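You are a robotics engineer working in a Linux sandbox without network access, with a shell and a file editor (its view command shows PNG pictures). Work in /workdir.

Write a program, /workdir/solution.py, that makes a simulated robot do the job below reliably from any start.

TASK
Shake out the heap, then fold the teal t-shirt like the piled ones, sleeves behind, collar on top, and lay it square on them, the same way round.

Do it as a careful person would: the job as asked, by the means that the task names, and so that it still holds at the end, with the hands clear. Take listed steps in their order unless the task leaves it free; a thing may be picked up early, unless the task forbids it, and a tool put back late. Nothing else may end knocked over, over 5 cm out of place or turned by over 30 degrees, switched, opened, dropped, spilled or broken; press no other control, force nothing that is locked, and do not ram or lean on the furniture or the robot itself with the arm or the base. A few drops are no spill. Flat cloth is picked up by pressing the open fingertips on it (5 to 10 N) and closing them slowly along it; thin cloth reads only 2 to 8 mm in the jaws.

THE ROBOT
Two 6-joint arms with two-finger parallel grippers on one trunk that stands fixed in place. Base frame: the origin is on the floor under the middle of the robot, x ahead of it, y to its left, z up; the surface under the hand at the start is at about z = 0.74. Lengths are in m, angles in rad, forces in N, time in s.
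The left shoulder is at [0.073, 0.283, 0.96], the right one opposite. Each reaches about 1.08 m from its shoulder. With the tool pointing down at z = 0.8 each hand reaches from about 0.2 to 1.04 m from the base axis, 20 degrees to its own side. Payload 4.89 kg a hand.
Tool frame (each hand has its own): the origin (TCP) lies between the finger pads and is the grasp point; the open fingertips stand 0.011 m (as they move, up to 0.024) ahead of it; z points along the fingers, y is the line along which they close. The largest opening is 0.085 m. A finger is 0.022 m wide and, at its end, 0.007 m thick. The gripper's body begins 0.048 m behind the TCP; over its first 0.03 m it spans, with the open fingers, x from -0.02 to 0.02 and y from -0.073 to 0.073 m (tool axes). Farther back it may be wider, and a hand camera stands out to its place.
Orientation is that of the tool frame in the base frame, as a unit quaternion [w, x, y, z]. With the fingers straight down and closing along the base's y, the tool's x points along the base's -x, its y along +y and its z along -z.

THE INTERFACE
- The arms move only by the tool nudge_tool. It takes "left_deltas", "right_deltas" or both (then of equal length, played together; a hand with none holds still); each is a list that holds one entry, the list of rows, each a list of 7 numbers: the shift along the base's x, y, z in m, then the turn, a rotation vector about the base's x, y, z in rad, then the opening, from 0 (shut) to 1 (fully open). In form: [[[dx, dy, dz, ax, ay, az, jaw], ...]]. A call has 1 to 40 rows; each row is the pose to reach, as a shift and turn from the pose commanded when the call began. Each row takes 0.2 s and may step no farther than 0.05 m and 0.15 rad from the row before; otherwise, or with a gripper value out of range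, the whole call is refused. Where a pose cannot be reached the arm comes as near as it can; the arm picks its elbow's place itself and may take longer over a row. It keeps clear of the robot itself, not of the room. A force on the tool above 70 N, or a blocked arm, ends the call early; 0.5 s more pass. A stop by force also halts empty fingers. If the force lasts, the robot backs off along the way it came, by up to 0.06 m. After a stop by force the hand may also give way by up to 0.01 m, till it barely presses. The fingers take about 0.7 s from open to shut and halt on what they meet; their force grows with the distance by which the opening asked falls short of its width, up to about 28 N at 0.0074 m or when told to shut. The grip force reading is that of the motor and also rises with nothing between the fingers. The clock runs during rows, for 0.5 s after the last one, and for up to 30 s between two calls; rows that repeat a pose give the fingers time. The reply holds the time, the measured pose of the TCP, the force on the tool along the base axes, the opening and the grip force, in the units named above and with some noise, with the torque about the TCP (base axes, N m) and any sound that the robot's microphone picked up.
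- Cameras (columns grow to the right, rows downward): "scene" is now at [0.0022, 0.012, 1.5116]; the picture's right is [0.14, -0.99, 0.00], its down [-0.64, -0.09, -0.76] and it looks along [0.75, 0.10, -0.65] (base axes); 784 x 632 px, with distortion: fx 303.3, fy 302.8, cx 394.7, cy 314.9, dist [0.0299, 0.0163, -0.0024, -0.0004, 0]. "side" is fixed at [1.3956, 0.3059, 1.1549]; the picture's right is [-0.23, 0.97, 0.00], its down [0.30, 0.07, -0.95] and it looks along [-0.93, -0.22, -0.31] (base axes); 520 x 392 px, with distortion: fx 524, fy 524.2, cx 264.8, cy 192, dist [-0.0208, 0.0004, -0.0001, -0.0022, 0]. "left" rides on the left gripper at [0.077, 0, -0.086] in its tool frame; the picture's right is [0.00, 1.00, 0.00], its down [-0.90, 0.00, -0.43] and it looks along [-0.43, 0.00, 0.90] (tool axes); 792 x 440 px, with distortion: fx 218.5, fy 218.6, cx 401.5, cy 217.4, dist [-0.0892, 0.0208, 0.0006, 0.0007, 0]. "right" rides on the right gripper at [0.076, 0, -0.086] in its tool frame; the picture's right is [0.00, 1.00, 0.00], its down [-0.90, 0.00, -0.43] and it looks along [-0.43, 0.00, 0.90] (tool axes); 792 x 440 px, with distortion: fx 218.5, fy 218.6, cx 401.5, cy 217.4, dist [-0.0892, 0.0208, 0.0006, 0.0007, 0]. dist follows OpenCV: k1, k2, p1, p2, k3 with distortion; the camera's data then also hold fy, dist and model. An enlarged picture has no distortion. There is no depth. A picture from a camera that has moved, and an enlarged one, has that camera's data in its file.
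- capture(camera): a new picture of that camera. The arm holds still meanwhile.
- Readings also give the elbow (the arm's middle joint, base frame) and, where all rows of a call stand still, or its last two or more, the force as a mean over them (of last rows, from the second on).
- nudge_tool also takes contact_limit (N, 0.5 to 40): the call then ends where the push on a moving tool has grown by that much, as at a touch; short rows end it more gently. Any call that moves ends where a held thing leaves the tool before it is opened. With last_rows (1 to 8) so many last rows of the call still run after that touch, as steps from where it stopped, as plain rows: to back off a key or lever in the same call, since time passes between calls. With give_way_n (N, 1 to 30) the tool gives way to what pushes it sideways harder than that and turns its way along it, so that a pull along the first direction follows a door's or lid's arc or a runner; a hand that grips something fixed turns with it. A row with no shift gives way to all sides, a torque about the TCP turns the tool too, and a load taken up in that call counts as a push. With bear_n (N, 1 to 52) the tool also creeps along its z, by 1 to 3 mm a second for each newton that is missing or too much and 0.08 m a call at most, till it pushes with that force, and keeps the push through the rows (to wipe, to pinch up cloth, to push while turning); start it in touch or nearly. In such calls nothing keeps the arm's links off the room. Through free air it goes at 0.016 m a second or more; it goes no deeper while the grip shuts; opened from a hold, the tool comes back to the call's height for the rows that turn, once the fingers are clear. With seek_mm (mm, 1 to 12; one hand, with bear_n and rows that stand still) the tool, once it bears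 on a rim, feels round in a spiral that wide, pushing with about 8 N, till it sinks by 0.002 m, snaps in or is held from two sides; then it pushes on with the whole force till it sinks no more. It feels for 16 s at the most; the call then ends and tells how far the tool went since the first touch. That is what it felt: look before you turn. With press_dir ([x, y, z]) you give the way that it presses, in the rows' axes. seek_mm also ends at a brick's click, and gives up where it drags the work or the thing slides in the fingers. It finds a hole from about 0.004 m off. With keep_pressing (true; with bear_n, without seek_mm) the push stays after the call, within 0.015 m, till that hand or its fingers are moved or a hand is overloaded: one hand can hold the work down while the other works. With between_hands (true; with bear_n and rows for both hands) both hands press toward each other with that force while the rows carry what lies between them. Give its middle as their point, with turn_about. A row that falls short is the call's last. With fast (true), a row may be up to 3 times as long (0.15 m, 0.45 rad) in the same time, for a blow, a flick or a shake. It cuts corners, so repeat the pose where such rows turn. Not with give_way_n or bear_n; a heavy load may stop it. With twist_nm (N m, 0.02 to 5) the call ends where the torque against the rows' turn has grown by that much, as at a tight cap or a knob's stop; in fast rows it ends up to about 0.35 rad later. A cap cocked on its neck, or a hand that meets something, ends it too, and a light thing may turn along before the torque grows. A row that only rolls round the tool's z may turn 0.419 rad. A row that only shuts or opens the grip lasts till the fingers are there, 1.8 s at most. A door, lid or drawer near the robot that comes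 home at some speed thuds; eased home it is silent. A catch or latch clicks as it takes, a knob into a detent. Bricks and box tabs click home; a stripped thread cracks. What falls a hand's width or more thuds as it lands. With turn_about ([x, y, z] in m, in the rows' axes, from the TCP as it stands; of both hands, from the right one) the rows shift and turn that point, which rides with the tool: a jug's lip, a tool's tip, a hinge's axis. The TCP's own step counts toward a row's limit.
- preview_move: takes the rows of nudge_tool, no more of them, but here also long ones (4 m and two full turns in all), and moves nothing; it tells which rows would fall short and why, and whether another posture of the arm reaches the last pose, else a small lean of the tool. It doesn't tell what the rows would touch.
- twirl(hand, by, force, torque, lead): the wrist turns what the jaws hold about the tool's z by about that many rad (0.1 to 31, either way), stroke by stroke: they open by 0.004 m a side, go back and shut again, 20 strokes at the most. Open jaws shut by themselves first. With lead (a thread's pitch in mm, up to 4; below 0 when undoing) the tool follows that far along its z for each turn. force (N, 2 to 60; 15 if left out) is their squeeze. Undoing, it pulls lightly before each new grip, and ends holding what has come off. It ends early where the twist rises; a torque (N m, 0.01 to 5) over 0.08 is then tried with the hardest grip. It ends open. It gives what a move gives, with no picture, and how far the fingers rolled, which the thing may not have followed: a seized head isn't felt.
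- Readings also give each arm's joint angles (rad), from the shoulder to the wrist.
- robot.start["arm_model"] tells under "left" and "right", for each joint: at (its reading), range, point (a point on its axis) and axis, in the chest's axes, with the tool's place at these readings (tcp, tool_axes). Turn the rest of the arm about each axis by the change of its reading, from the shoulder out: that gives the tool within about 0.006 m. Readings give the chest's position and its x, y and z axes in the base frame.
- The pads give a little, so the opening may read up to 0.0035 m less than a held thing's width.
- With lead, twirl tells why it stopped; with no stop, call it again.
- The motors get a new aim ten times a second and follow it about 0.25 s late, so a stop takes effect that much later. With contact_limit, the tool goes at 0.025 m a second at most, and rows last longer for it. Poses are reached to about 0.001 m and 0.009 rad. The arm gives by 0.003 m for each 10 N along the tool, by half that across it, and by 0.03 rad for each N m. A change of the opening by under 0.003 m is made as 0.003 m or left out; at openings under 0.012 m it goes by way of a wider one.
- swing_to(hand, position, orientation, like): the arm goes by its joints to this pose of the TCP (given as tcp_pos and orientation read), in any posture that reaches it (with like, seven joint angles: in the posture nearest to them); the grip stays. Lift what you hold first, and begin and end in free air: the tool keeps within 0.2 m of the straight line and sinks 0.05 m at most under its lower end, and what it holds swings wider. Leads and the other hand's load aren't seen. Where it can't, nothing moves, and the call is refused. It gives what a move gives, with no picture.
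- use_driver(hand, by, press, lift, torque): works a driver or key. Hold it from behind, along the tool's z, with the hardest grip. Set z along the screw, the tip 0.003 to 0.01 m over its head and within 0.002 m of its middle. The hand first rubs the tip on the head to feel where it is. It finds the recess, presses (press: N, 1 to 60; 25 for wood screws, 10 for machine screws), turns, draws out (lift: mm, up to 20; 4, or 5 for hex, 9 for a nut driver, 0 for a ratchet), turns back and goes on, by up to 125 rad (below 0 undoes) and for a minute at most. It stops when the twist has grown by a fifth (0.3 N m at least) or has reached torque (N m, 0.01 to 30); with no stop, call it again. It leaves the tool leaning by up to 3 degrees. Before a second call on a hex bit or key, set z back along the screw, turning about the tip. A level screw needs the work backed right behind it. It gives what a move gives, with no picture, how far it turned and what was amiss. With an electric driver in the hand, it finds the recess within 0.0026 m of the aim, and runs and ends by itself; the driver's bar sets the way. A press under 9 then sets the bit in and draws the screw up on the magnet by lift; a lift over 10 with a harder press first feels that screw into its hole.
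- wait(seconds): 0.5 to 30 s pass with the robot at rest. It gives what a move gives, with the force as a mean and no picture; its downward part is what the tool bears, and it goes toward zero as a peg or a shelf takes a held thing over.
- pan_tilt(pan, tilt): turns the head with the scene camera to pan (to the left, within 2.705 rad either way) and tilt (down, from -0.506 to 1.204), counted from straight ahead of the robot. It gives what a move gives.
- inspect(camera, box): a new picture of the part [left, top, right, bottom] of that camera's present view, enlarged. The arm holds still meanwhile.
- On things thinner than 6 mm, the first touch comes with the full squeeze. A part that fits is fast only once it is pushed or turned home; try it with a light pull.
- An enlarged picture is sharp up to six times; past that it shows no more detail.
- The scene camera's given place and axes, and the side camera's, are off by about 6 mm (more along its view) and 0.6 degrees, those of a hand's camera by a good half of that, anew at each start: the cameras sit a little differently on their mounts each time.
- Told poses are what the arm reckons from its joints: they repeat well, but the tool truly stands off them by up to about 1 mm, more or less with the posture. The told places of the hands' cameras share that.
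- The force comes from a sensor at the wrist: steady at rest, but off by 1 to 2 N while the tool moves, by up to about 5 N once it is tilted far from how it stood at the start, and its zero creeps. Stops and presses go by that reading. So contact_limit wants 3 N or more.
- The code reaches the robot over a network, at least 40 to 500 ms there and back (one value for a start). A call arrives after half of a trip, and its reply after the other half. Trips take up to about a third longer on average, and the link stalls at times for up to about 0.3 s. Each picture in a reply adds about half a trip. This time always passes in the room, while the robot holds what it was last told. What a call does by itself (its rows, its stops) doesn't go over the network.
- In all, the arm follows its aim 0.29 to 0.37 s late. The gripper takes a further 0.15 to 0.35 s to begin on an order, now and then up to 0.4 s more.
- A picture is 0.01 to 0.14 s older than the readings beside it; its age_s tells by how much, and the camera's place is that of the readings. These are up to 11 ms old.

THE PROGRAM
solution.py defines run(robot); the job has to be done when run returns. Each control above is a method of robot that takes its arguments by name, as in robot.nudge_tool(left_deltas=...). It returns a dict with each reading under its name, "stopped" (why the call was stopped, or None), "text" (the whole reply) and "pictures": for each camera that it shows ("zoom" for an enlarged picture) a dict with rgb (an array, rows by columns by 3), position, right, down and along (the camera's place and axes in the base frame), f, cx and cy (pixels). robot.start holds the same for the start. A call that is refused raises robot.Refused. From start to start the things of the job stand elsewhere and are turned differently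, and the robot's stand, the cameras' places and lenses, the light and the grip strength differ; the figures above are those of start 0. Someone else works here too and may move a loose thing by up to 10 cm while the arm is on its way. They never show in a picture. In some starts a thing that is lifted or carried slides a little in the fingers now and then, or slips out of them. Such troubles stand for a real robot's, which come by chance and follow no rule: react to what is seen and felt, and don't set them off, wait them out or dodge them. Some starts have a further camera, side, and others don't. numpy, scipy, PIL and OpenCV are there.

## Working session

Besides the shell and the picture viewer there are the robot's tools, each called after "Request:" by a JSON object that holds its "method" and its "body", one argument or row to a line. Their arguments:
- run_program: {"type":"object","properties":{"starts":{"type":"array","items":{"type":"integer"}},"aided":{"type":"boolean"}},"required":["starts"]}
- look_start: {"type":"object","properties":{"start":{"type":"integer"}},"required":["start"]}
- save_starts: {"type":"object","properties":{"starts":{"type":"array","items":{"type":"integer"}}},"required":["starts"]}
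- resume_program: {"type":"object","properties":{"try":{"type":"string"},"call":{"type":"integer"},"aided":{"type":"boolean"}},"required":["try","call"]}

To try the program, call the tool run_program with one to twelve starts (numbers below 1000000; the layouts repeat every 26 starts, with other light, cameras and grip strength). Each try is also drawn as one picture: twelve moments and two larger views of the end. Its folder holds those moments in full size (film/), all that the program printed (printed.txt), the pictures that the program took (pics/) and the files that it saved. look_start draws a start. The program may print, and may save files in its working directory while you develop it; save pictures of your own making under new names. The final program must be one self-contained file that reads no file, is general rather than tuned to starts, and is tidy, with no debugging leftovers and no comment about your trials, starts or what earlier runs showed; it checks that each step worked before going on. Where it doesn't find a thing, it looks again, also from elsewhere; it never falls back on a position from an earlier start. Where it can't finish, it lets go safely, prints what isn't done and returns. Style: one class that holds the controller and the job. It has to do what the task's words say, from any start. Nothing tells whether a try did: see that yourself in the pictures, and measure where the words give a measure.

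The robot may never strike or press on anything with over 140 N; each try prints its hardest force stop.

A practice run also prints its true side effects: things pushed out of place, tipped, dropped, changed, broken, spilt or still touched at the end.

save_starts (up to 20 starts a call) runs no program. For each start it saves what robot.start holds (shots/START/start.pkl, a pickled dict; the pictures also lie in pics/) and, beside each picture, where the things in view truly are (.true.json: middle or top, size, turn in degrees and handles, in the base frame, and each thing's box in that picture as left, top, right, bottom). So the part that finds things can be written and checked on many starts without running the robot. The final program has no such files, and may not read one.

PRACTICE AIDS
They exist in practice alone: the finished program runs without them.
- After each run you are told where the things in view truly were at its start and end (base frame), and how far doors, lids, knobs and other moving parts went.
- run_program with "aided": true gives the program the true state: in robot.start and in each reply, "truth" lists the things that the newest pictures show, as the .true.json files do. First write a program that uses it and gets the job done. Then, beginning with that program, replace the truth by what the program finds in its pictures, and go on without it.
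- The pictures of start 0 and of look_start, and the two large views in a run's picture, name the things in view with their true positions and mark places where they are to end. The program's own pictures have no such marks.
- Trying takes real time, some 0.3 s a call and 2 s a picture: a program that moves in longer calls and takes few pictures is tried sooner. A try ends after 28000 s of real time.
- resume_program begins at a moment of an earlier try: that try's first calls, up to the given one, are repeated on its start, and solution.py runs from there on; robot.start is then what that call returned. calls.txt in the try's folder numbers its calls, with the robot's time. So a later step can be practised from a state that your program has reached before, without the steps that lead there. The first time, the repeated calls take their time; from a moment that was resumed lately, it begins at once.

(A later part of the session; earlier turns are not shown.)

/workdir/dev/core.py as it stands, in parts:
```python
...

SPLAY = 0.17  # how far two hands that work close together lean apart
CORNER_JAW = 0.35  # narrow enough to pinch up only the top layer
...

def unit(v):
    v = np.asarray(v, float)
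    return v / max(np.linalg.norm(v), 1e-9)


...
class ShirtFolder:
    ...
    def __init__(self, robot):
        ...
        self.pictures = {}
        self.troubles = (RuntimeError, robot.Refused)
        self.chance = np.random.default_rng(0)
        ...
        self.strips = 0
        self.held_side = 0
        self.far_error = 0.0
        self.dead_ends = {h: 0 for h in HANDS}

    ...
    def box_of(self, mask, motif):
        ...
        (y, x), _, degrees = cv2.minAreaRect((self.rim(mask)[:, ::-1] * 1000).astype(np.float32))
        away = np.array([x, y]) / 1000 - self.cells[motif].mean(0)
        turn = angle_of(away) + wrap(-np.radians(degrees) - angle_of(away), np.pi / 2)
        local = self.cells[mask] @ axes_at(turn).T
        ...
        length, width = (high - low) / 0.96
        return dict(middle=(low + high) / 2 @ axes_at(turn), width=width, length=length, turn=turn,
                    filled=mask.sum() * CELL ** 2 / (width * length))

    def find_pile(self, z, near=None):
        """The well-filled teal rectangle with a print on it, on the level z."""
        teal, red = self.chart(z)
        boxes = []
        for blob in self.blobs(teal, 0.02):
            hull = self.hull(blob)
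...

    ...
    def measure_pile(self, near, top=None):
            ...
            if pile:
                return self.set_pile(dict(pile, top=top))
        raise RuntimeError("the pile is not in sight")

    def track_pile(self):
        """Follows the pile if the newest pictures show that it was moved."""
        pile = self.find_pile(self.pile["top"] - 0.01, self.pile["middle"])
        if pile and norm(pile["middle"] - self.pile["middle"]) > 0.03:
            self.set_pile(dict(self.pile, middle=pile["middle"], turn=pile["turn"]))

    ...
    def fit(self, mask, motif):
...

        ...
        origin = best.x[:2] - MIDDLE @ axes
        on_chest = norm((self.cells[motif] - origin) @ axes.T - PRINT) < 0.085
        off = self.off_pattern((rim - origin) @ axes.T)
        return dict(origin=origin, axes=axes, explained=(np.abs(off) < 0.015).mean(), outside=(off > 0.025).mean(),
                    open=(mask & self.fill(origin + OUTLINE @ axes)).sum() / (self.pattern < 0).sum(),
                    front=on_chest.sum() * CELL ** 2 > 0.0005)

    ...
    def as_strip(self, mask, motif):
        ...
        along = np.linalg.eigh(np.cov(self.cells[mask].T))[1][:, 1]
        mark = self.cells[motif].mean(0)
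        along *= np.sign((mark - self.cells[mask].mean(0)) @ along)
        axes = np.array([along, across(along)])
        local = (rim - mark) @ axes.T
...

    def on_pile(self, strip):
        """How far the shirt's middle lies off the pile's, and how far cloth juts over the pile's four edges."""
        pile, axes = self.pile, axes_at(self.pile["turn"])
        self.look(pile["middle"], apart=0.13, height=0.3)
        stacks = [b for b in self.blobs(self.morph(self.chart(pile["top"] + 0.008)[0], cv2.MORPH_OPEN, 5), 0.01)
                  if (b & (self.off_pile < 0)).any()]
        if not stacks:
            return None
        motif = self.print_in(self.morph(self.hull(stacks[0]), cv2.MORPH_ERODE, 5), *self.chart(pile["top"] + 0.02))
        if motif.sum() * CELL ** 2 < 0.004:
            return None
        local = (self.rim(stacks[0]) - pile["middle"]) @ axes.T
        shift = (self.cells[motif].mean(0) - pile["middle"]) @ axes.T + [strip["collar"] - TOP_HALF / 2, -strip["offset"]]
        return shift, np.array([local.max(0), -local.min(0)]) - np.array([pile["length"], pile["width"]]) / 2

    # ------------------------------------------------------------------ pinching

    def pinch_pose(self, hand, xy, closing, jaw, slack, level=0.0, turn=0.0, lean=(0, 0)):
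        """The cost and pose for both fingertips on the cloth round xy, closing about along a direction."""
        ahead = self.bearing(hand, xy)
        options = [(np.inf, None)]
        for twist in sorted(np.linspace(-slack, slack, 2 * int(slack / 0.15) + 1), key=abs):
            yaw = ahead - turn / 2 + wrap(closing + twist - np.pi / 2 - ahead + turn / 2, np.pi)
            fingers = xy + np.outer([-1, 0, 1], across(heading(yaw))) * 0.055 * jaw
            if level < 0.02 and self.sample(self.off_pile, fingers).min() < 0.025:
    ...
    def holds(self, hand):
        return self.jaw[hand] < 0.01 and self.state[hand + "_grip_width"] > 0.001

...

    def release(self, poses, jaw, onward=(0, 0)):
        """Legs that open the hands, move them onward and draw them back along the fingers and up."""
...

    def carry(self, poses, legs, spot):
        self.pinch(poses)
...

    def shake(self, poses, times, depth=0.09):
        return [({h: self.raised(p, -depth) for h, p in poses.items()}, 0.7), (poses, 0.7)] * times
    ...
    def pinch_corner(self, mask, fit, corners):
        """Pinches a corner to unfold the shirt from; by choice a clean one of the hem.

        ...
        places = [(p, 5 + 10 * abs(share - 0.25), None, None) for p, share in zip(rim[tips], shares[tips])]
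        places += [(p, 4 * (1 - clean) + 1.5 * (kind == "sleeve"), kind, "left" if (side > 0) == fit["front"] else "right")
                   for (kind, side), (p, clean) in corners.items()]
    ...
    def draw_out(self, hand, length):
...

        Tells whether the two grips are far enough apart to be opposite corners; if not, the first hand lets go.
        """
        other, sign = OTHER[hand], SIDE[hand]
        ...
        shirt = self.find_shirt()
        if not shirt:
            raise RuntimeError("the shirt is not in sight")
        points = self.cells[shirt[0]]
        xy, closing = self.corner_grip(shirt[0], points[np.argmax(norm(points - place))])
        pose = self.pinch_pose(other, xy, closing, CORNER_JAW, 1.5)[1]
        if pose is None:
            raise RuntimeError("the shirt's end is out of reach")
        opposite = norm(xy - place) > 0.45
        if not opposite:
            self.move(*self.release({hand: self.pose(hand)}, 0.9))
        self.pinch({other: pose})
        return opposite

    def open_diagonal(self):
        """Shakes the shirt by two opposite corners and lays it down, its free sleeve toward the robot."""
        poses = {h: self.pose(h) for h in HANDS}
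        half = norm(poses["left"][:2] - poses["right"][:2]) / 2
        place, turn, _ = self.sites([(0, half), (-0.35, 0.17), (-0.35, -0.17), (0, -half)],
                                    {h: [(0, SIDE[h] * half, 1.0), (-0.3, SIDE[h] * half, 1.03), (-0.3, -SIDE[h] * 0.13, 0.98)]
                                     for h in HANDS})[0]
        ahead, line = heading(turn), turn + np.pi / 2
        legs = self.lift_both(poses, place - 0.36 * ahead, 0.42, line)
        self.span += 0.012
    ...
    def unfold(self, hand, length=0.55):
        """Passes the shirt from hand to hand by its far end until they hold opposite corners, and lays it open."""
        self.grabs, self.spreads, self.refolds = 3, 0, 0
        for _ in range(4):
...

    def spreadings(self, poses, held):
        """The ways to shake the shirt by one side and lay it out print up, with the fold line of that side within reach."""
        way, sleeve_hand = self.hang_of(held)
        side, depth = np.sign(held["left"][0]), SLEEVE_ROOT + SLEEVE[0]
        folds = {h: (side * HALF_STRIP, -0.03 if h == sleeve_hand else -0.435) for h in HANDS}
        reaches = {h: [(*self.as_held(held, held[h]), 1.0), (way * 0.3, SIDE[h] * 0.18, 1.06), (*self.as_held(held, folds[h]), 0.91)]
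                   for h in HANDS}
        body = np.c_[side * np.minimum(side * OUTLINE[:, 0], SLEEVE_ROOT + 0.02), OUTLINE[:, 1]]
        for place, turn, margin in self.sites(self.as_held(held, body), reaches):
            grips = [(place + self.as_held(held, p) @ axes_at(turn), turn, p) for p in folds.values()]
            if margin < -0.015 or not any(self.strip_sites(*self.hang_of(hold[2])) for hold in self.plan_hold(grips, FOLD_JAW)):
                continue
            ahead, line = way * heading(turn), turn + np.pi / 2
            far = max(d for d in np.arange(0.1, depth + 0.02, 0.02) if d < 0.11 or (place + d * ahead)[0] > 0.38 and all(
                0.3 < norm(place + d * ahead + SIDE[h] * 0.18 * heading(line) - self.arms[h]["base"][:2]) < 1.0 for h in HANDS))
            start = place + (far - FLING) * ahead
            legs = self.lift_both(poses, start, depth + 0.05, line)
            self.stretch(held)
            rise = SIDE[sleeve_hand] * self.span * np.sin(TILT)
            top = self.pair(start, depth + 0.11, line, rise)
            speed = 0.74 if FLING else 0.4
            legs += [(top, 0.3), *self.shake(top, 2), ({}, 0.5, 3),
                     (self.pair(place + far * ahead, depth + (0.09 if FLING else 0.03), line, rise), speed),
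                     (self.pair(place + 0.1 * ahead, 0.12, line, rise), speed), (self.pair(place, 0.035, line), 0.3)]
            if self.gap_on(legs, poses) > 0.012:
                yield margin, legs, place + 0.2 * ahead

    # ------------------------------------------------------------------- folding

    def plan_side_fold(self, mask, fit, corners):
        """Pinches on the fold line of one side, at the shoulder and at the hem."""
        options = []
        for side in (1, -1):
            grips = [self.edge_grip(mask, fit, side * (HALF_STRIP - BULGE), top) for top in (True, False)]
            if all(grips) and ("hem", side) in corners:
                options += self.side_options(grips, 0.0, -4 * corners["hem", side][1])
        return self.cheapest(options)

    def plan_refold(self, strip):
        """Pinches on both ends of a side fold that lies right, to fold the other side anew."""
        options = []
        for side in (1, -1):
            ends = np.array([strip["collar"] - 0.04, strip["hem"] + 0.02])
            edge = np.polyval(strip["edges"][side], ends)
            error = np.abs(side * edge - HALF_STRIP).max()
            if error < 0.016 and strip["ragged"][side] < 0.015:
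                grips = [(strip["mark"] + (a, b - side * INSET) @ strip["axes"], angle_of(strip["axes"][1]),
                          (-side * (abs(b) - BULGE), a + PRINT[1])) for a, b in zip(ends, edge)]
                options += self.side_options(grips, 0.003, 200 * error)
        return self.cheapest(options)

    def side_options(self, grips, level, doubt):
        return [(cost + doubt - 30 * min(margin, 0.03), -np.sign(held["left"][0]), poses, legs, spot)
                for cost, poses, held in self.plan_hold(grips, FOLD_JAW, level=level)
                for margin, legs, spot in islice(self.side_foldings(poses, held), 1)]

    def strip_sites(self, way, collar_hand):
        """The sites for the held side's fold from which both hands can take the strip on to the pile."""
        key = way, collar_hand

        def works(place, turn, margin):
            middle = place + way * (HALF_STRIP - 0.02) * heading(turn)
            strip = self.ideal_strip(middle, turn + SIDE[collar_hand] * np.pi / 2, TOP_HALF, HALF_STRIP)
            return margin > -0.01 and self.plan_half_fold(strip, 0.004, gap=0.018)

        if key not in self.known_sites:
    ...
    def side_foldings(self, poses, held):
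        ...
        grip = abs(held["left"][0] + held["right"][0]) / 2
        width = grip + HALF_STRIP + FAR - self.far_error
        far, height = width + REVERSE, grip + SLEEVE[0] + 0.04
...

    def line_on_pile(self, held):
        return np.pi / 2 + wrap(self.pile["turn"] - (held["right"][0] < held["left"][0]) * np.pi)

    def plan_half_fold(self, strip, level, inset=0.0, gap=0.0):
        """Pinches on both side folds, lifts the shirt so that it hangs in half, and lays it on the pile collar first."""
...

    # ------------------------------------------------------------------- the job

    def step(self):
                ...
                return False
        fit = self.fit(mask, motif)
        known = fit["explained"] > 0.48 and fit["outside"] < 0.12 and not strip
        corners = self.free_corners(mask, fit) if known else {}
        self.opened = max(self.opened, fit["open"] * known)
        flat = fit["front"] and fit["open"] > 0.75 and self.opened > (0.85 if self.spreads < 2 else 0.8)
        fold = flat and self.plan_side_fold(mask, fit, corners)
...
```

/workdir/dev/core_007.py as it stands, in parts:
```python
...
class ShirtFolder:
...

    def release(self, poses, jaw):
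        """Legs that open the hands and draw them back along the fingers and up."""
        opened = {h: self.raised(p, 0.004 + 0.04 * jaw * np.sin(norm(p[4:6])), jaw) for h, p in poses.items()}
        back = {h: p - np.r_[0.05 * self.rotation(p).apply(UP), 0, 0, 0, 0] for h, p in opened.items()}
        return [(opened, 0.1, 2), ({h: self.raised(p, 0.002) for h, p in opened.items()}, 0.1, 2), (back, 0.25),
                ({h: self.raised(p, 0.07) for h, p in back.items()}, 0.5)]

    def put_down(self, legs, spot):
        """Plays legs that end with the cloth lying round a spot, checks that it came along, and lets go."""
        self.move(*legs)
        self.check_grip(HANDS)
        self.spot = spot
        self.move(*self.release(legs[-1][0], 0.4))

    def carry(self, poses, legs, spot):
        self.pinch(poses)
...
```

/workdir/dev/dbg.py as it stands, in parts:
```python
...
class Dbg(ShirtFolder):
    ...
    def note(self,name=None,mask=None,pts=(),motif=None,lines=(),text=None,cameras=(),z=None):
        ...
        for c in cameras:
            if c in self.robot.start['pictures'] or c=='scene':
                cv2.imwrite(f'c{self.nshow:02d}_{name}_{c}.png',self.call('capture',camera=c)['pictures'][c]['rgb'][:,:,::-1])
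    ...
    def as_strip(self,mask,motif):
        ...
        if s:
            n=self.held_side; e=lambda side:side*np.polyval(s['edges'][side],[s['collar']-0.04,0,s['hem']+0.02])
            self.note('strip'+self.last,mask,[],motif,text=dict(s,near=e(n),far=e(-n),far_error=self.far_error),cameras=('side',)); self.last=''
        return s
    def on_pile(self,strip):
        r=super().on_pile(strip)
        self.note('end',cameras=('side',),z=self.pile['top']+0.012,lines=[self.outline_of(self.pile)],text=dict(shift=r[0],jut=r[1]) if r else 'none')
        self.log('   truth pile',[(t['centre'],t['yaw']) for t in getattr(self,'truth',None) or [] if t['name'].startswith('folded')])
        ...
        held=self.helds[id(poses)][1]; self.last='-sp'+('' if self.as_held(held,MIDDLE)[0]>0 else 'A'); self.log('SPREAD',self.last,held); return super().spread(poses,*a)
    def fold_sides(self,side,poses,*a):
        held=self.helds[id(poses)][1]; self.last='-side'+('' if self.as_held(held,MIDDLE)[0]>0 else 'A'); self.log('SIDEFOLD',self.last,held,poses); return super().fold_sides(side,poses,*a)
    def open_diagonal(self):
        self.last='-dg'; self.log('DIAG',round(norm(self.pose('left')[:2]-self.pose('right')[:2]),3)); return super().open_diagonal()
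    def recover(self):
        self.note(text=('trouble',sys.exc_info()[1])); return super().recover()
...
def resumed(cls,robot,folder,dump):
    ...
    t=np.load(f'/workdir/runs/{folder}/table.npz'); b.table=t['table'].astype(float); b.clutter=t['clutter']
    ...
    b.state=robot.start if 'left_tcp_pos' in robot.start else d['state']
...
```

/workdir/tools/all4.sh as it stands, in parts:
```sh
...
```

View /workdir/runs/010_start0/film.png

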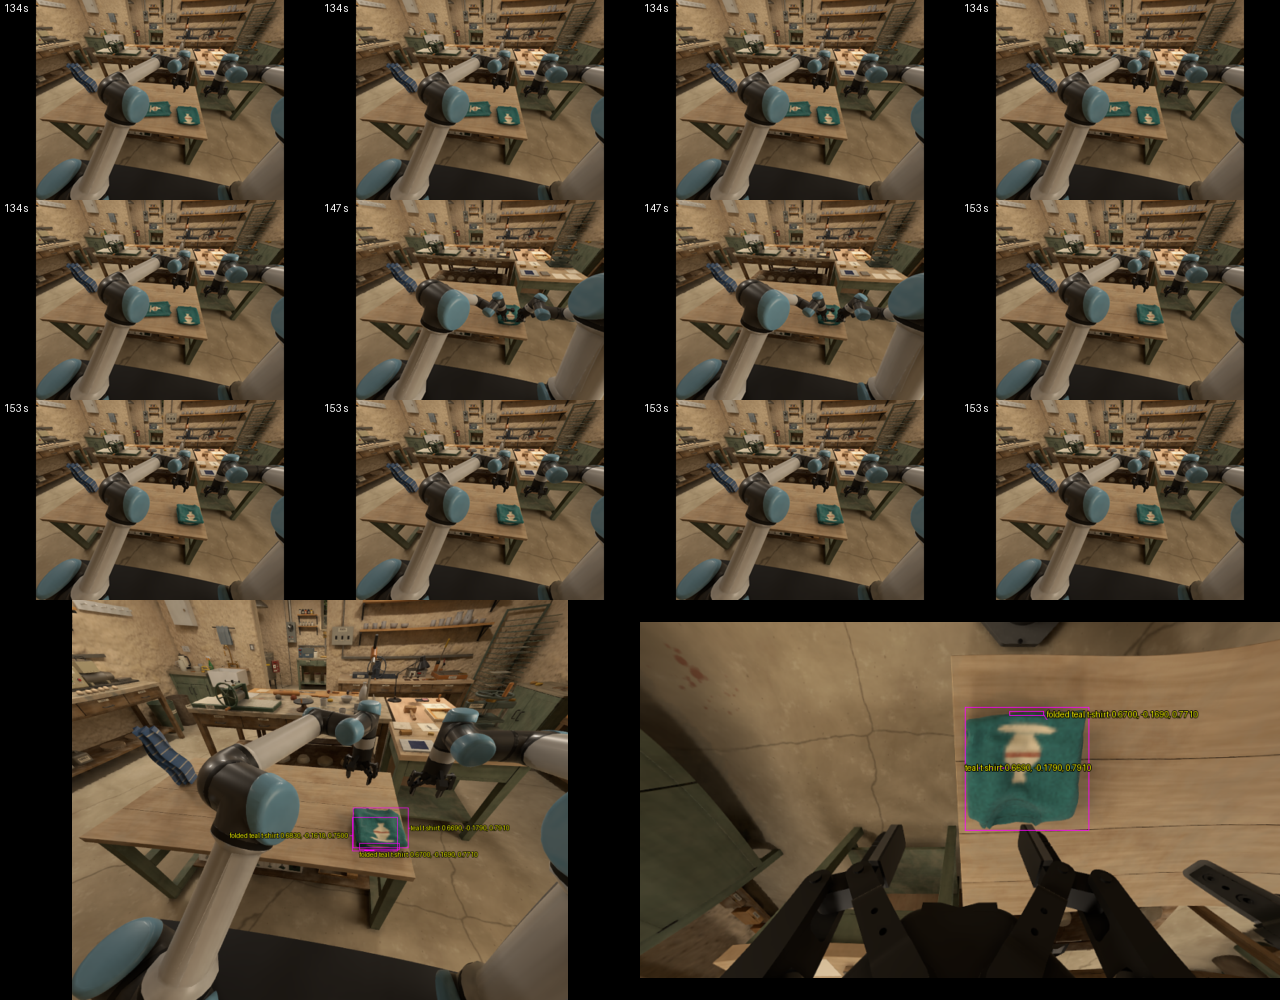

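```bash
cd /workdir/dev; python - <<'E'
s=open('core.py').read()
def rep(a,b,n=1):
    global s
    assert s.count(a)==n,(s.count(a),a)
    s=s.replace(a,b)
def between(a,b,new):
    global s
    i=s.index(a); j=s.index(b,i); s=s[:i]+new+s[j:]

between('SPLAY = 0.17','\n\ndef unit',
'''SPLAY = 0.35  # how far two hands that work close together lean apart
CORNER_JAW = 0.35  # narrow enough to pinch up only the top layer
FOLD_JAW = 0.6  # wide enough to pinch up all layers
FLING = 0.29  # the stroke that swings hanging cloth ahead

# Where the shirt is held and folded, from its middle line or its collar.
SLEEVE_ROOT = 0.18
HALF_STRIP = 0.096
FOLD_GRIPS = (0.105, 0.1)  # at the shoulder and at the hem; a pinch gathers some cloth
HALF_SPANS = (0.05, 0.06, 0.075)  # the closer together the hands, the better the side folds stay shut
TOP_HALF = 0.25

# Laying the shirt over its far side: what the roll of the fold takes up, and how far the hands go past that fold.
ROLL = 0.016
OVERRUN = 0.04
SLANT = 0.02
PULL = 0.01
SETTLE = 4

PILE_RIM = np.array([0.013, 0.008])  # the rounded edges of a folded shirt beyond its flat top, ends and sides
TIME_ALLOWED = 600.0
''')
rep('self.troubles = (RuntimeError, robot.Refused)','self.troubles = (RuntimeError, ValueError, IndexError, robot.Refused)')
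rep('''        self.held_side = 0
        self.far_error = 0.0
''','''        self.packets = 0
        self.folded = False
        self.width_error = 0.0
''')
rep('''        return dict(middle=(low + high) / 2 @ axes_at(turn), width=width, length=length, turn=turn,
                    filled''','''        return dict(middle=(low + high) / 2 @ axes_at(turn), width=width, length=length, turn=turn, mark=mark,
                    filled''')
rep('''        away = np.array([x, y]) / 1000 - self.cells[motif].mean(0)
''','''        mark = self.cells[motif].mean(0)
        away = np.array([x, y]) / 1000 - mark
''')
rep('''    def find_pile(self, z, near=None):
        """The well-filled teal rectangle with a print on it, on the level z."""
        teal, red = self.chart(z)
        boxes = []
        for blob in self.blobs(teal, 0.02):''','''    def find_pile(self, z, near=None, within=True):
        """The well-filled teal rectangle with a print on it, on the level z."""
        teal, red = self.chart(z)
        boxes = []
        for blob in self.blobs(teal & within, 0.02):''')
rep('''                return self.set_pile(dict(pile, top=top))
        raise RuntimeError("the pile is not in sight")
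''','''                return self.set_pile(dict(pile, top=top))
            touched = self.pile and self.find_pile(top - 0.01, near, self.off_pile < 0.01)
            if touched and norm(touched["mark"] - self.pile["mark"]) < 0.012:
                return None
        raise RuntimeError("the pile is not in sight")
''')
rep('''dict(self.pile, middle=pile["middle"], turn=pile["turn"]))''','''dict(self.pile, middle=pile["middle"], turn=pile["turn"], mark=pile["mark"]))''')
rep('''        on_chest = norm((self.cells[motif] - origin) @ axes.T - PRINT) < 0.085
''','''        from_chest = (self.cells[motif] - origin) @ axes.T - PRINT
        on_chest = from_chest[norm(from_chest) < 0.085]
''')
rep('''                    front=on_chest.sum() * CELL ** 2 > 0.0005)''','''                    front=len(on_chest) * CELL ** 2 > 0.0005,
                    print_aside=on_chest[:, 0].mean() if len(on_chest) * CELL ** 2 > 0.006 else 0.0)''')

between('    def on_pile(self, strip):','    # ------------------------------------------------------------------ pinching',
'''    def on_pile(self, strip):
        """How the shirt lies on the pile; None if it does not lie there with its print up.

        Along and across the pile: the shift of its middle, and how far it juts over each of the two edges.
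        """
        pile, axes = self.pile, axes_at(self.pile["turn"])
        self.look(pile["middle"], apart=0.13, height=0.3)
        stacks = [b for b in self.blobs(self.morph(self.chart(pile["top"] + 0.008)[0], cv2.MORPH_OPEN, 5), 0.01)
                  if (b & (self.off_pile < 0)).any()]
        if not stacks:
            return None
        motif = self.print_in(self.morph(self.hull(stacks[0]), cv2.MORPH_ERODE, 5), *self.chart(pile["top"] + 0.02))
        if motif.sum() * CELL ** 2 < 0.004:
            return None
        rim, body = ((p - pile["middle"]) @ axes.T for p in (self.rim(stacks[0]), self.cells[stacks[0]]))
        ends = np.array([rim.max(0), -rim.min(0)])
        low, high = np.percentile(body, [2, 98], axis=0)
        mark = (self.cells[motif].mean(0) - pile["middle"]) @ axes.T
        return dict(shift=mark + [strip["collar"] - TOP_HALF / 2, -strip["offset"]],
                    jut=ends - np.array([pile["length"], pile["width"]]) / 2 - PILE_RIM,
                    sticking_out=(ends - np.array([high, -low]) - 0.02 * (high - low)).max(),
                    print_aside=mark[1] - (low[1] + high[1]) / 2)

''')
between('    def release(self','    def carry(',
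'''    def release(self, poses, jaw):
        """Legs that open the hands and draw them back along the fingers and up."""
        opened = {h: self.raised(p, 0.004 + 0.04 * jaw * np.sin(norm(p[4:6])), jaw) for h, p in poses.items()}
        eased = {h: self.raised(p, 0.004) for h, p in opened.items()}
        back = {h: p - np.r_[0.05 * self.rotation(p).apply(UP), 0, 0, 0, 0] for h, p in eased.items()}
        return [(opened, 0.1, 2), (eased, 0.1, 2), (back, 0.25), ({h: self.raised(p, 0.07) for h, p in back.items()}, 0.5)]

    def put_down(self, legs, spot):
        """Plays legs that end with the cloth lying round a spot, checks that it came along, and lets go."""
        self.move(*legs)
        self.check_grip(HANDS)
        self.spot = spot
        self.move(*self.release(legs[-1][0], 0.4))

''')
rep('''self.state[hand + "_grip_width"] > 0.001''','''self.state[hand + "_grip_width"] > 0.0007''')
rep('''    def shake(self, poses, times''','''    def farthest(self, poses_at, most):
        """The greatest distance, up to the most, whose poses both hands can reach."""
        return next((d for d in np.arange(most, 0, -0.01) if all(self.solve(h, p)[0] > 0.004 for h, p in poses_at(d).items())), 0)

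    def shake(self, poses, times''')
rep('by choice a clean one of the hem.','by choice the clean tip of a sleeve.')
rep('1.5 * (kind == "sleeve")','1.5 * (kind == "hem")')
rep('''        opposite = norm(xy - place) > 0.45
''','''        opposite = length > 0.5 and norm(xy - place) > 0.45
''')
rep('''        Tells whether the two grips are far enough apart to be opposite corners; if not, the first hand lets go.''',
'''        Tells whether the two grips are far enough apart to be opposite corners; if not, the first hand lets go.
        The length is what hangs from the grip: over 0.5 m from a corner, less from anywhere else.''')
rep('''        self.grabs, self.spreads, self.refolds = 3, 0, 0''','''        self.grabs, self.spreads, self.refolds, self.folded = 3, 0, 0, False''')

between('    def spreadings(self','    # ------------------------------------------------------------------- folding',
'''    def spreadings(self, poses, held):
        """The ways to shake the shirt by one side and lay it out print up, with the fold line of that side within reach."""
        way, sleeve_hand = self.hang_of(held)
        side, depth = np.sign(held["left"][0]), SLEEVE_ROOT + SLEEVE[0]
        folds = {h: (side * FOLD_GRIPS[0], -0.03 if h == sleeve_hand else -0.435) for h in HANDS}
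        reaches = {h: [(*self.as_held(held, held[h]), 1.0), (way * 0.3, SIDE[h] * 0.18, 1.06), (*self.as_held(held, folds[h]), 0.91)]
                   for h in HANDS}
        body = np.c_[OUTLINE[:, 0].clip(-0.2, 0.2), OUTLINE[:, 1]]
        for place, turn, margin in self.sites(self.as_held(held, body), reaches):
            grips = [(place + self.as_held(held, p) @ axes_at(turn), turn, p) for p in folds.values()]
            if margin < -0.015 or not any(self.strip_sites(*self.hang_of(hold[2])) for hold in self.plan_hold(grips, FOLD_JAW)):
                continue
            ahead, line = way * heading(turn), turn + np.pi / 2
            self.take_both(poses)

            def at(distance, height):
                return self.pair(place + distance * ahead, height, line, SIDE[sleeve_hand] * 0.04 * self.span)

            far = self.farthest(lambda d: at(d, depth + 0.08), depth if way > 0 else min(depth, (0.38 - place[0]) / ahead[0]))
            far = max(far, 0.1)
            start = far - FLING * (way > 0)
            legs = self.lift_both(poses, place + start * ahead, depth + 0.05, line)
            self.stretch(held)
            top = at(start, depth + 0.11)
            legs += [(top, 0.3), *self.shake(top, 2), ({}, 0.5, 3)]
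            if way > 0:
                legs += [(at(far, depth + 0.08), 0.74), (at(0.3 * far, 0.17), 0.74)]
            else:
                legs += [(at(far, depth + 0.03), 0.4), (at(0.1, 0.12), 0.4)]
            legs.append((self.pair(place, 0.035, line), 0.3))
            if self.gap_on(legs, poses) > 0.012:
                yield margin - 0.1 * (depth - far), legs, place + 0.2 * ahead

''')
between('    def plan_side_fold(self','    def strip_sites(',
'''    def plan_side_fold(self, mask, fit, corners):
        """Pinches on the fold line of one side, at the shoulder and at the hem."""
        options = []
        aside = 0.6 * np.clip(fit["print_aside"], -0.025, 0.025)
        for side in (1, -1):
            grips = [self.edge_grip(mask, fit, side * x + aside, top) for x, top in zip(FOLD_GRIPS, (True, False))]
            if all(grips) and ("hem", side) in corners:
                grips = [(xy, closing, (np.sign(point[0]) * x, point[1])) for (xy, closing, point), x in zip(grips, FOLD_GRIPS)]
                options += self.side_options(grips, 0.0, -4 * corners["hem", side][1])
        return self.cheapest(options)

    def plan_refold(self, strip):
        """Pinches near both ends of a side fold that lies about right, to fold the other side anew."""
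        options = []
        ends = np.array([strip["collar"] - 0.04, strip["hem"] + 0.02])
        for side in (1, -1):
            edge = side * np.polyval(strip["edges"][side], ends)
            line = np.clip(HALF_STRIP, edge - REFOLD_MOST, edge - 0.008)
            error = np.abs(line - HALF_STRIP).max()
            if error < 0.014 and strip["ragged"][side] < 0.015:
                grips = [(strip["mark"] + (a, side * b) @ strip["axes"], angle_of(strip["axes"][1]), (-side * (b + 0.004), a + PRINT[1]))
                         for a, b in zip(ends, line)]
                options += self.side_options(grips, 0.003, 200 * error)
        return self.cheapest(options)

    def side_options(self, grips, level, doubt):
        return [(cost + doubt - 30 * min(margin, 0.03), poses, legs, spot)
                for cost, poses, held in self.plan_hold(grips, FOLD_JAW, level=level)
                for margin, legs, spot in islice(self.side_foldings(poses, held), 1)]

''')
rep('SETTLE = 4\n','SETTLE = 4\nREFOLD_MOST = 0.025\n')
rep('''            strip = self.ideal_strip(middle, turn + SIDE[collar_hand] * np.pi / 2, TOP_HALF, HALF_STRIP)
            return margin > -0.01 and self.plan_half_fold(strip, 0.004, gap=0.018)
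''','''            strip = dict(mark=middle, axes=axes_at(turn + SIDE[collar_hand] * np.pi / 2), collar=TOP_HALF,
                         edges={s: np.array([0, s * HALF_STRIP]) for s in (1, -1)})
            return margin > -0.01 and self.plan_half_fold(strip, HALF_SPANS[1], 0.015)
''')
between('        width = grip + HALF_STRIP + FAR','    def line_on_pile',
'''        width = grip + HALF_STRIP - ROLL - self.width_error
        far, height = width + OVERRUN, grip + SLEEVE[0] + 0.04
        start = far - (height - width)
        for end, turn, margin in self.strip_sites(way, collar_hand):
            ahead, line = way * heading(turn), turn + np.pi / 2
            place, slanted = end + PULL * ahead, line - way * SIDE[collar_hand] * SLANT / 0.4
            legs = self.lift_both(poses, place + start * ahead, height, slanted)
            self.stretch(held)
            top = self.pair(place + start * ahead, height, slanted)
            arc = [(self.pair(place + a * far * ahead, z * width + 0.02 * (1 - z), line), 0.18)
                   for a, z in ((0.52, 0.76), (0.24, 0.47), (0.08, 0.21))]
            legs += [(top, 0.3), *self.shake(top, 1, 0.04), ({}, 0.5, SETTLE), (self.pair(place + far * ahead, width, slanted), 0.18),
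                     ({}, 0.1), *arc, (self.pair(place, 0.034, line), 0.12), (self.pair(end, 0.032, line), 0.08)]
            if self.gap_on(legs, poses) > 0.012:
                yield margin, legs, place + grip * ahead

    def fold_sides(self, *plan):
        self.folded = True
        self.carry(*plan)

    def is_neat(self, strip):
        """Whether both side folds are straight and where they belong; later strips are judged more mildly."""
        allowed = 0.013 + 0.001 * self.strips
        return ((np.abs(strip["widths"] - 2 * HALF_STRIP) < allowed + np.array([0.002, 0.007])).all()
                and abs(strip["offset"]) < allowed and max(strip["ragged"].values()) < allowed + 0.002)

''')
between('    def plan_half_fold(self','    # ------------------------------------------------------------------- the job',
'''    def plan_half_fold(self, strip, half_span, gap):
        """Pinches across the middle of the strip, lifts it so that it hangs in half, and lays it on the pile collar first."""
        along = strip["collar"] - TOP_HALF
        centre = (strip["edges"][1] + strip["edges"][-1]) / 2
        facing = angle_of(strip["axes"][0] + strip["axes"][1] * centre[0])
        grips = [(strip["mark"] + (along, np.polyval(centre, along) + s * half_span) @ strip["axes"],
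                  facing, (-s * half_span, MIDDLE[1])) for s in (1, -1)]
        options = []
        for cost, poses, held in self.plan_hold(grips, FOLD_JAW, level=0.004, line=self.line_on_pile, gap=gap):
            legs = self.lay_legs(poses, self.line_on_pile(held))
            if self.gap_on(legs, poses) > gap:
                options.append((cost, poses, legs, self.pile["middle"]))
        return self.cheapest(options)

    def lay_legs(self, poses, line):
        """Legs that lay the halved shirt on the pile; it is swung ahead if the hands cannot get over the pile's far edge."""
        collar, top = heading(self.pile["turn"]), self.pile["top"] - self.table_z
        fold = self.pile["middle"] - collar * (TOP_HALF / 2 - 0.028)

        def at(ahead, height):
            return self.pair(fold + ahead * collar, top + height, line)

        self.take_both(poses)
        far = self.farthest(lambda d: at(d, TOP_HALF), TOP_HALF + 0.01)
        swing = far < TOP_HALF - 0.03
        start = far - FLING * swing
        legs = self.lift_both(poses, fold + start * collar, top + TOP_HALF + 0.06, line, 0.35, TOP_HALF + 0.11)
        self.span += 0.008
        legs.append((at(start, TOP_HALF + 0.06), 0.2, 4))
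        if swing:
            legs += [(at(far, TOP_HALF + 0.05), 0.74), (at(far, TOP_HALF - 0.06), 0.74), (at(0.6 * far, 0.11), 0.5)]
        else:
            legs.append((at(far, TOP_HALF), 0.15))
        return [*legs, (at(0.04, 0.06), 0.18), (at(0, 0.034), 0.12)]

    def is_square(self, lie):
        """Whether the folded shirt matches the pile; later ones are judged more mildly."""
        allowed = 0.02 + 0.002 * self.packets
        return max(np.abs(lie["shift"]).max(), lie["jut"].max(), lie["jut"].sum(0).max() - 0.006,
                   lie["sticking_out"], abs(lie["print_aside"])) < allowed

    def stack(self, strip, plan):
        """Folds the strip in half onto the pile and checks how it lies; takes it off again if it does not lie well."""
        self.carry(*plan)
        lie = self.on_pile(strip)
        if lie and self.is_square(lie):
            return True
        self.packets += 1
        self.take_off_pile(0.095)
        return False

    def take_off_pile(self, toward_collar):
        xy = self.pile["middle"] + toward_collar * heading(self.pile["turn"])
        self.unfold(self.pinch_middle(xy, self.pile["top"] - self.table_z + 0.008), 0.5)

''')
between('        if not shirt:\n            self.unfold(self.pinch_middle(self.pile','        fit = self.fit(mask, motif)\n        known',
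'''        if not shirt:
            self.take_off_pile(self.chance.uniform(-0.08, 0.08))
            return False
        mask, motif = shirt
        if self.grabs < 3:
            self.unfold(self.grab_heap(mask), 0.4)
            return False
        strip = self.folded and self.as_strip(mask, motif)
        if strip:
            if self.is_neat(strip):
                self.measure_pile(self.pile["middle"], self.pile["top"])
                plan = next(filter(None, (self.plan_half_fold(strip, span, 0.003) for span in HALF_SPANS)), None)
                if plan:
                    return self.stack(strip, plan)
            self.strips += 1
            self.width_error += 0.5 * np.clip(strip["widths"].mean() - 2 * HALF_STRIP, -0.02, 0.02)
            plan = self.refolds < 3 and self.plan_refold(strip)
            if plan:
                self.refolds += 1
                self.fold_sides(*plan)
                return False
''')
rep('''fit["open"] > 0.75 and self.opened > (0.85 if self.spreads < 2 else 0.8)''','''fit["open"] > 0.72 and self.opened > (0.82 if self.spreads < 2 else 0.75)''')
open('core.py','w').write(s)

d=open('dbg.py').read()
d=d.replace("n=self.held_side;","n=getattr(self,'held_side',1);").replace("far_error=self.far_error","width_error=self.width_error")
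d=d.replace("text=dict(shift=r[0],jut=r[1]) if r else 'none'","text=r or 'none'")
d=d.replace("""    def fold_sides(self,side,poses,*a):
        held=self.helds[id(poses)][1];""","""    def fold_sides(self,poses,*a):
        held=self.helds[id(poses)][1]; self.held_side=-int(np.sign(held['left'][0]));""").replace("super().fold_sides(side,poses,*a)","super().fold_sides(poses,*a)")
d=d.replace("b.set_pile(d['pile']);","b.set_pile(dict(dict(mark=d['pile']['middle']),**d['pile']));")
d=d.replace("    def recover(self):","""    def stack(self,strip,plan):
        self.log('STACK span',round(norm(plan[0]['left'][:2]-plan[0]['right'][:2]),3),'gap',round(self.gap_on(plan[1],plan[0]),3)); return super().stack(strip,plan)
    def recover(self):""")
open('dbg.py','w').write(d)
t=open('../tools/synth.py').read()
t=t.replace("return np.zeros(2),np.zeros((2,2))","return dict(shift=np.zeros(2),jut=np.zeros((2,2)),sticking_out=0,print_aside=0)")
t=t.replace("def fold_sides(s,side,poses,*a):","def fold_sides(s,poses,*a):").replace("super().fold_sides(side,poses,*a); w=0.105","super().fold_sides(poses,*a); w=HALF_STRIP")
t=t.replace("s.out.append('lay'); r=super().stack(*a); t=s.state['clock']; s.square_up(0.06,0.105,0.7); s.out.append('pat'*(s.state['clock']>t)); return r","p=a[1]; s.out.append('lay %.3f gap %.3f'%(norm(p[0]['left'][:2]-p[0]['right'][:2]),s.gap_on(p[1],p[0]))); return super().stack(*a)")
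open('../tools/synth.py','w').write(t)
E
cd ../tools; time bash all4.sh 1 5 6 11 17 23 9 0
```

```text
1 87 cpu3 diag spread side lay 0.125 gap 0.014
5 89 cpu3 diag spread side lay 0.108 gap 0.030
6 88 cpu3 diag spread side lay 0.128 gap 0.017
11 88 cpu3 diag spread side lay 0.127 gap 0.014
17 87 cpu3 diag spread side lay 0.127 gap 0.014
23 120 cpu13 diag CORNERls diag spread side lay 0.108 gap 0.029 <<put_down reach -0.017 clear 0.028 L766>>
9 90 cpu6 diag spread side lay 0.127 gap 0.019
0 89 cpu3 diag spread side lay 0.108 gap 0.022
(396, 1890, 3)
1 90 cpu4 diag spread side lay 0.105 gap 0.032
5 116 cpu7 diag CORNERrs diag spread side lay 0.108 gap 0.030
6 91 cpu3 diag spread side lay 0.104 gap 0.032
11 91 cpu3 diag spread side lay 0.122 gap 0.030 <<pinch reach 0.006 clear 0.004 L739>> <<pinch reach 0.013 clear 0.002 L746>>
17 90 cpu3 diag spread side lay 0.104 gap 0.030 <<pinch reach 0.002 clear 0.009 L739>> <<pinch reach 0.010 clear 0.008 L746>>
23 93 cpu8 diag spread side lay 0.108 gap 0.029 <<put_down reach -0.017 clear 0.028 L766>>
9 89 cpu9 diag spread side lay 0.127 gap 0.019
0 89 cpu4 diag spread side lay 0.102 gap 0.039
(396, 1890, 3)
1 87 cpu3 diag spreadA sideA lay 0.108 gap 0.005 <<put_down reach 0.014 clear 0.005 L766>>
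5 89 cpu4 diag spreadA side lay 0.108 gap 0.030
6 88 cpu3 diag spreadA side lay 0.128 gap 0.017
11 114 cpu9 diag CORNERrs diag spread side lay 0.127 gap 0.014
17 113 cpu8 diag CORNERrs diag spread side lay 0.127 gap 0.014
23 120 cpu10 diag CORNERls diag spreadA side lay 0.108 gap 0.029 <<put_down reach -0.017 clear 0.028 L766>>
9 90 cpu6 diag spreadA side lay 0.127 gap 0.019
0 89 cpu4 diag spreadA side lay 0.108 gap 0.022
(396, 1890, 3)
1 90 cpu4 diag spreadA side lay 0.105 gap 0.032
5 116 cpu7 diag CORNERrs diag spreadA side lay 0.108 gap 0.030
6 92 cpu3 diag spreadA side lay 0.104 gap 0.032
11 117 cpu10 diag CORNERls diag spread side lay 0.122 gap 0.030 <<pinch reach 0.006 clear 0.004 L739>> <<pinch reach 0.013 clear 0.002 L746>>
17 116 cpu7 diag CORNERls diag spread side lay 0.104 gap 0.030 <<pinch reach 0.002 clear 0.009 L739>> <<pinch reach 0.010 clear 0.008 L746>>
23 93 cpu7 diag spreadA side lay 0.108 gap 0.029 <<put_down reach -0.017 clear 0.028 L766>>
9 89 cpu6 diag spreadA side lay 0.127 gap 0.019
0 89 cpu3 diag spreadA side lay 0.102 gap 0.039
(396, 1890, 3)
real	1m40.193s
user	2m42.500s
sys	0m1.152s
```

```bash
cd /workdir; cp dev/core.py dev/core_011.py; cat > solution.py <<'E'
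import sys
sys.path.insert(0, '/workdir/dev')
from dbg import *
class Exp(Dbg):
    def stack(self, strip, plan):
        done = super().stack(strip, plan); self.log('RESULT', done)
        if done and self.state['clock'] < 175:
            self.take_off_pile(0.095); return False
        return done
def swing(robot):
    d = resumed(Dbg, robot, '008_start0', 9); d.folded = True
    core.HALF_STRIP = 0.08; core.REFOLD_MOST = 0.03
    strip = ShirtFolder.as_strip(d, *d.find_shirt())
    poses, legs, spot = d.plan_refold(strip)
    d.log('plan', poses, d.helds[id(poses)][1])
    k = next(i for i, l in enumerate(legs) if not l[0])
    d.pinch(poses); d.move(*legs[:k])
    for i in range(10):
        r = d.call('capture', camera='side'); d.log('pic', i, r.get('clock'))
        cv2.imwrite(f's{i}.png', r['pictures']['side']['rgb'][:, :, ::-1])
    d.put_down(legs[k + 1:], spot); d.as_strip(*d.locate())
def run(robot):
    try:
        if robot.start['clock'] > 5: return swing(robot)
        d = Exp(robot); n = which_start(robot)
        core.TIME_ALLOWED = 290; core.SETTLE = 4 if n % 2 else 12
        d.run()
    except Exception:
        open('log.txt', 'a').write(traceback.format_exc()); print(traceback.format_exc()[-600:])
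E
cat /tmp/m.py; python -c "print([l+26*k for l,k in zip((1,5,6,11,17,23,9,4,16,3,7,12),(41,2,77,3,120,9,300,4,1000,15,5,2001))])"
```

```text
import sys,os; sys.path.insert(0,'/workdir/tools'); sys.path.insert(0,'/workdir')
from mock import *
import solution,core
n=int(sys.argv[1]); os.makedirs(f'/tmp/mock/x_start{n}',exist_ok=True); os.chdir(f'/tmp/mock/x_start{n}'); open('log.txt','w')
solution.run(Mock(n%26))
[1067, 57, 2008, 89, 3137, 257, 7809, 108, 26016, 393, 137, 52038]
```

```bash
cd /workdir; timeout 100 python /tmp/m.py 0 2>&1 | tail -5; tail -5 /tmp/mock/x_start0/log.txt | cut -c1-200; cd tools; python - <<'E'
from offline import *
import dbg, core
class RR(R):
    start={}
d=dbg.resumed(dbg.Dbg,RR(),'008_start0',9); core.HALF_STRIP=0.08; core.REFOLD_MOST=0.03
s=ShirtFolder.as_strip(d,*d.find_shirt()); p=d.plan_refold(s); print(p[0],d.helds[id(p[0])][1],len(p[1]))
E
```

```text
Not done: the t-shirt does not lie folded on the pile (the shirt's end is out of reach).
  [123] swing n=0  cpu 0.0 real 0 t=159.3 l [0.535, 0.555, 0.94] w0.0595 F[0, 0, 0] | r [0.613, 0.112, 1.14] w0.0595 F[0, 0, 0]
  [124] nudge n=5  cpu 0.0 real 0 t=161.1 l [0.535, 0.555, 0.94] w0.0595 F[0, 0, 0] | r [0.613, 0.112, 1.14] w0.0595 F[0, 0, 0]
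  [125] nudge n=5  cpu 0.0 real 0 t=162.9 l [0.535, 0.555, 0.94] w0.0595 F[0, 0, 0] | r [0.613, 0.112, 1.14] w0.0595 F[0, 0, 0]
  [126] swing n=0  cpu 0.0 real 0 t=162.9 l [0.535, 0.555, 0.94] w0.0595 F[0, 0, 0] | r [0.613, 0.112, 1.14] w0.0595 F[0, 0, 0]
  [127] swing n=0  cpu 0.0 real 0 t=162.9 l [0.535, 0.555, 0.94] w0.0595 F[0, 0, 0] | r [0.613, 0.112, 1.14] w0.0595 F[0, 0, 0]
{'left': array([ 0.586,  0.441,  0.763,  1.782, -0.   ,  0.   ,  0.6  ]), 'right': array([ 0.674,  0.031,  0.763,  1.782, -0.   ,  0.   ,  0.6  ])} {'left': array([ 0.084, -0.452]), 'right': array([ 0.084, -0.033])} 13
```

Request:
{"method": "resume_program", "body": {
  "try": "008_start0",
  "call": 74,
  "aided": true
}}

```text
start 0: the program ran to its end; ended at 154 s after 20 calls; force stops 0; side effects: none; picture: runs/011_start0/film.png
truly, at the start (base frame, m): teal t-shirt middle [0.842, 0.139, 0.775], its own corners (two of the hem, then the upper outer ends) [[0.767, 0.169, 0.742], [0.849, 0.164, 0.741], [0.829, 0.04, 0.741], [0.807, 0.227, 0.743]], the middle of its top edge [0.915, 0.062, 0.742], 18% lying open; folded teal t-shirt middle [0.67, -0.169, 0.771], turned -85.0 degrees; folded teal t-shirt middle [0.683, -0.161, 0.75], turned -88.0 degrees
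truly, at the end (base frame, m): teal t-shirt middle [0.687, 0.226, 0.748], its own corners (two of the hem, then the upper outer ends) [[0.67, 0.466, 0.742], [0.606, 0.479, 0.742], [0.769, 0.112, 0.751], [0.646, 0.084, 0.741]], the middle of its top edge [0.717, 0.014, 0.742], 46% lying open; folded teal t-shirt middle [0.67, -0.169, 0.771], turned -85.0 degrees
```

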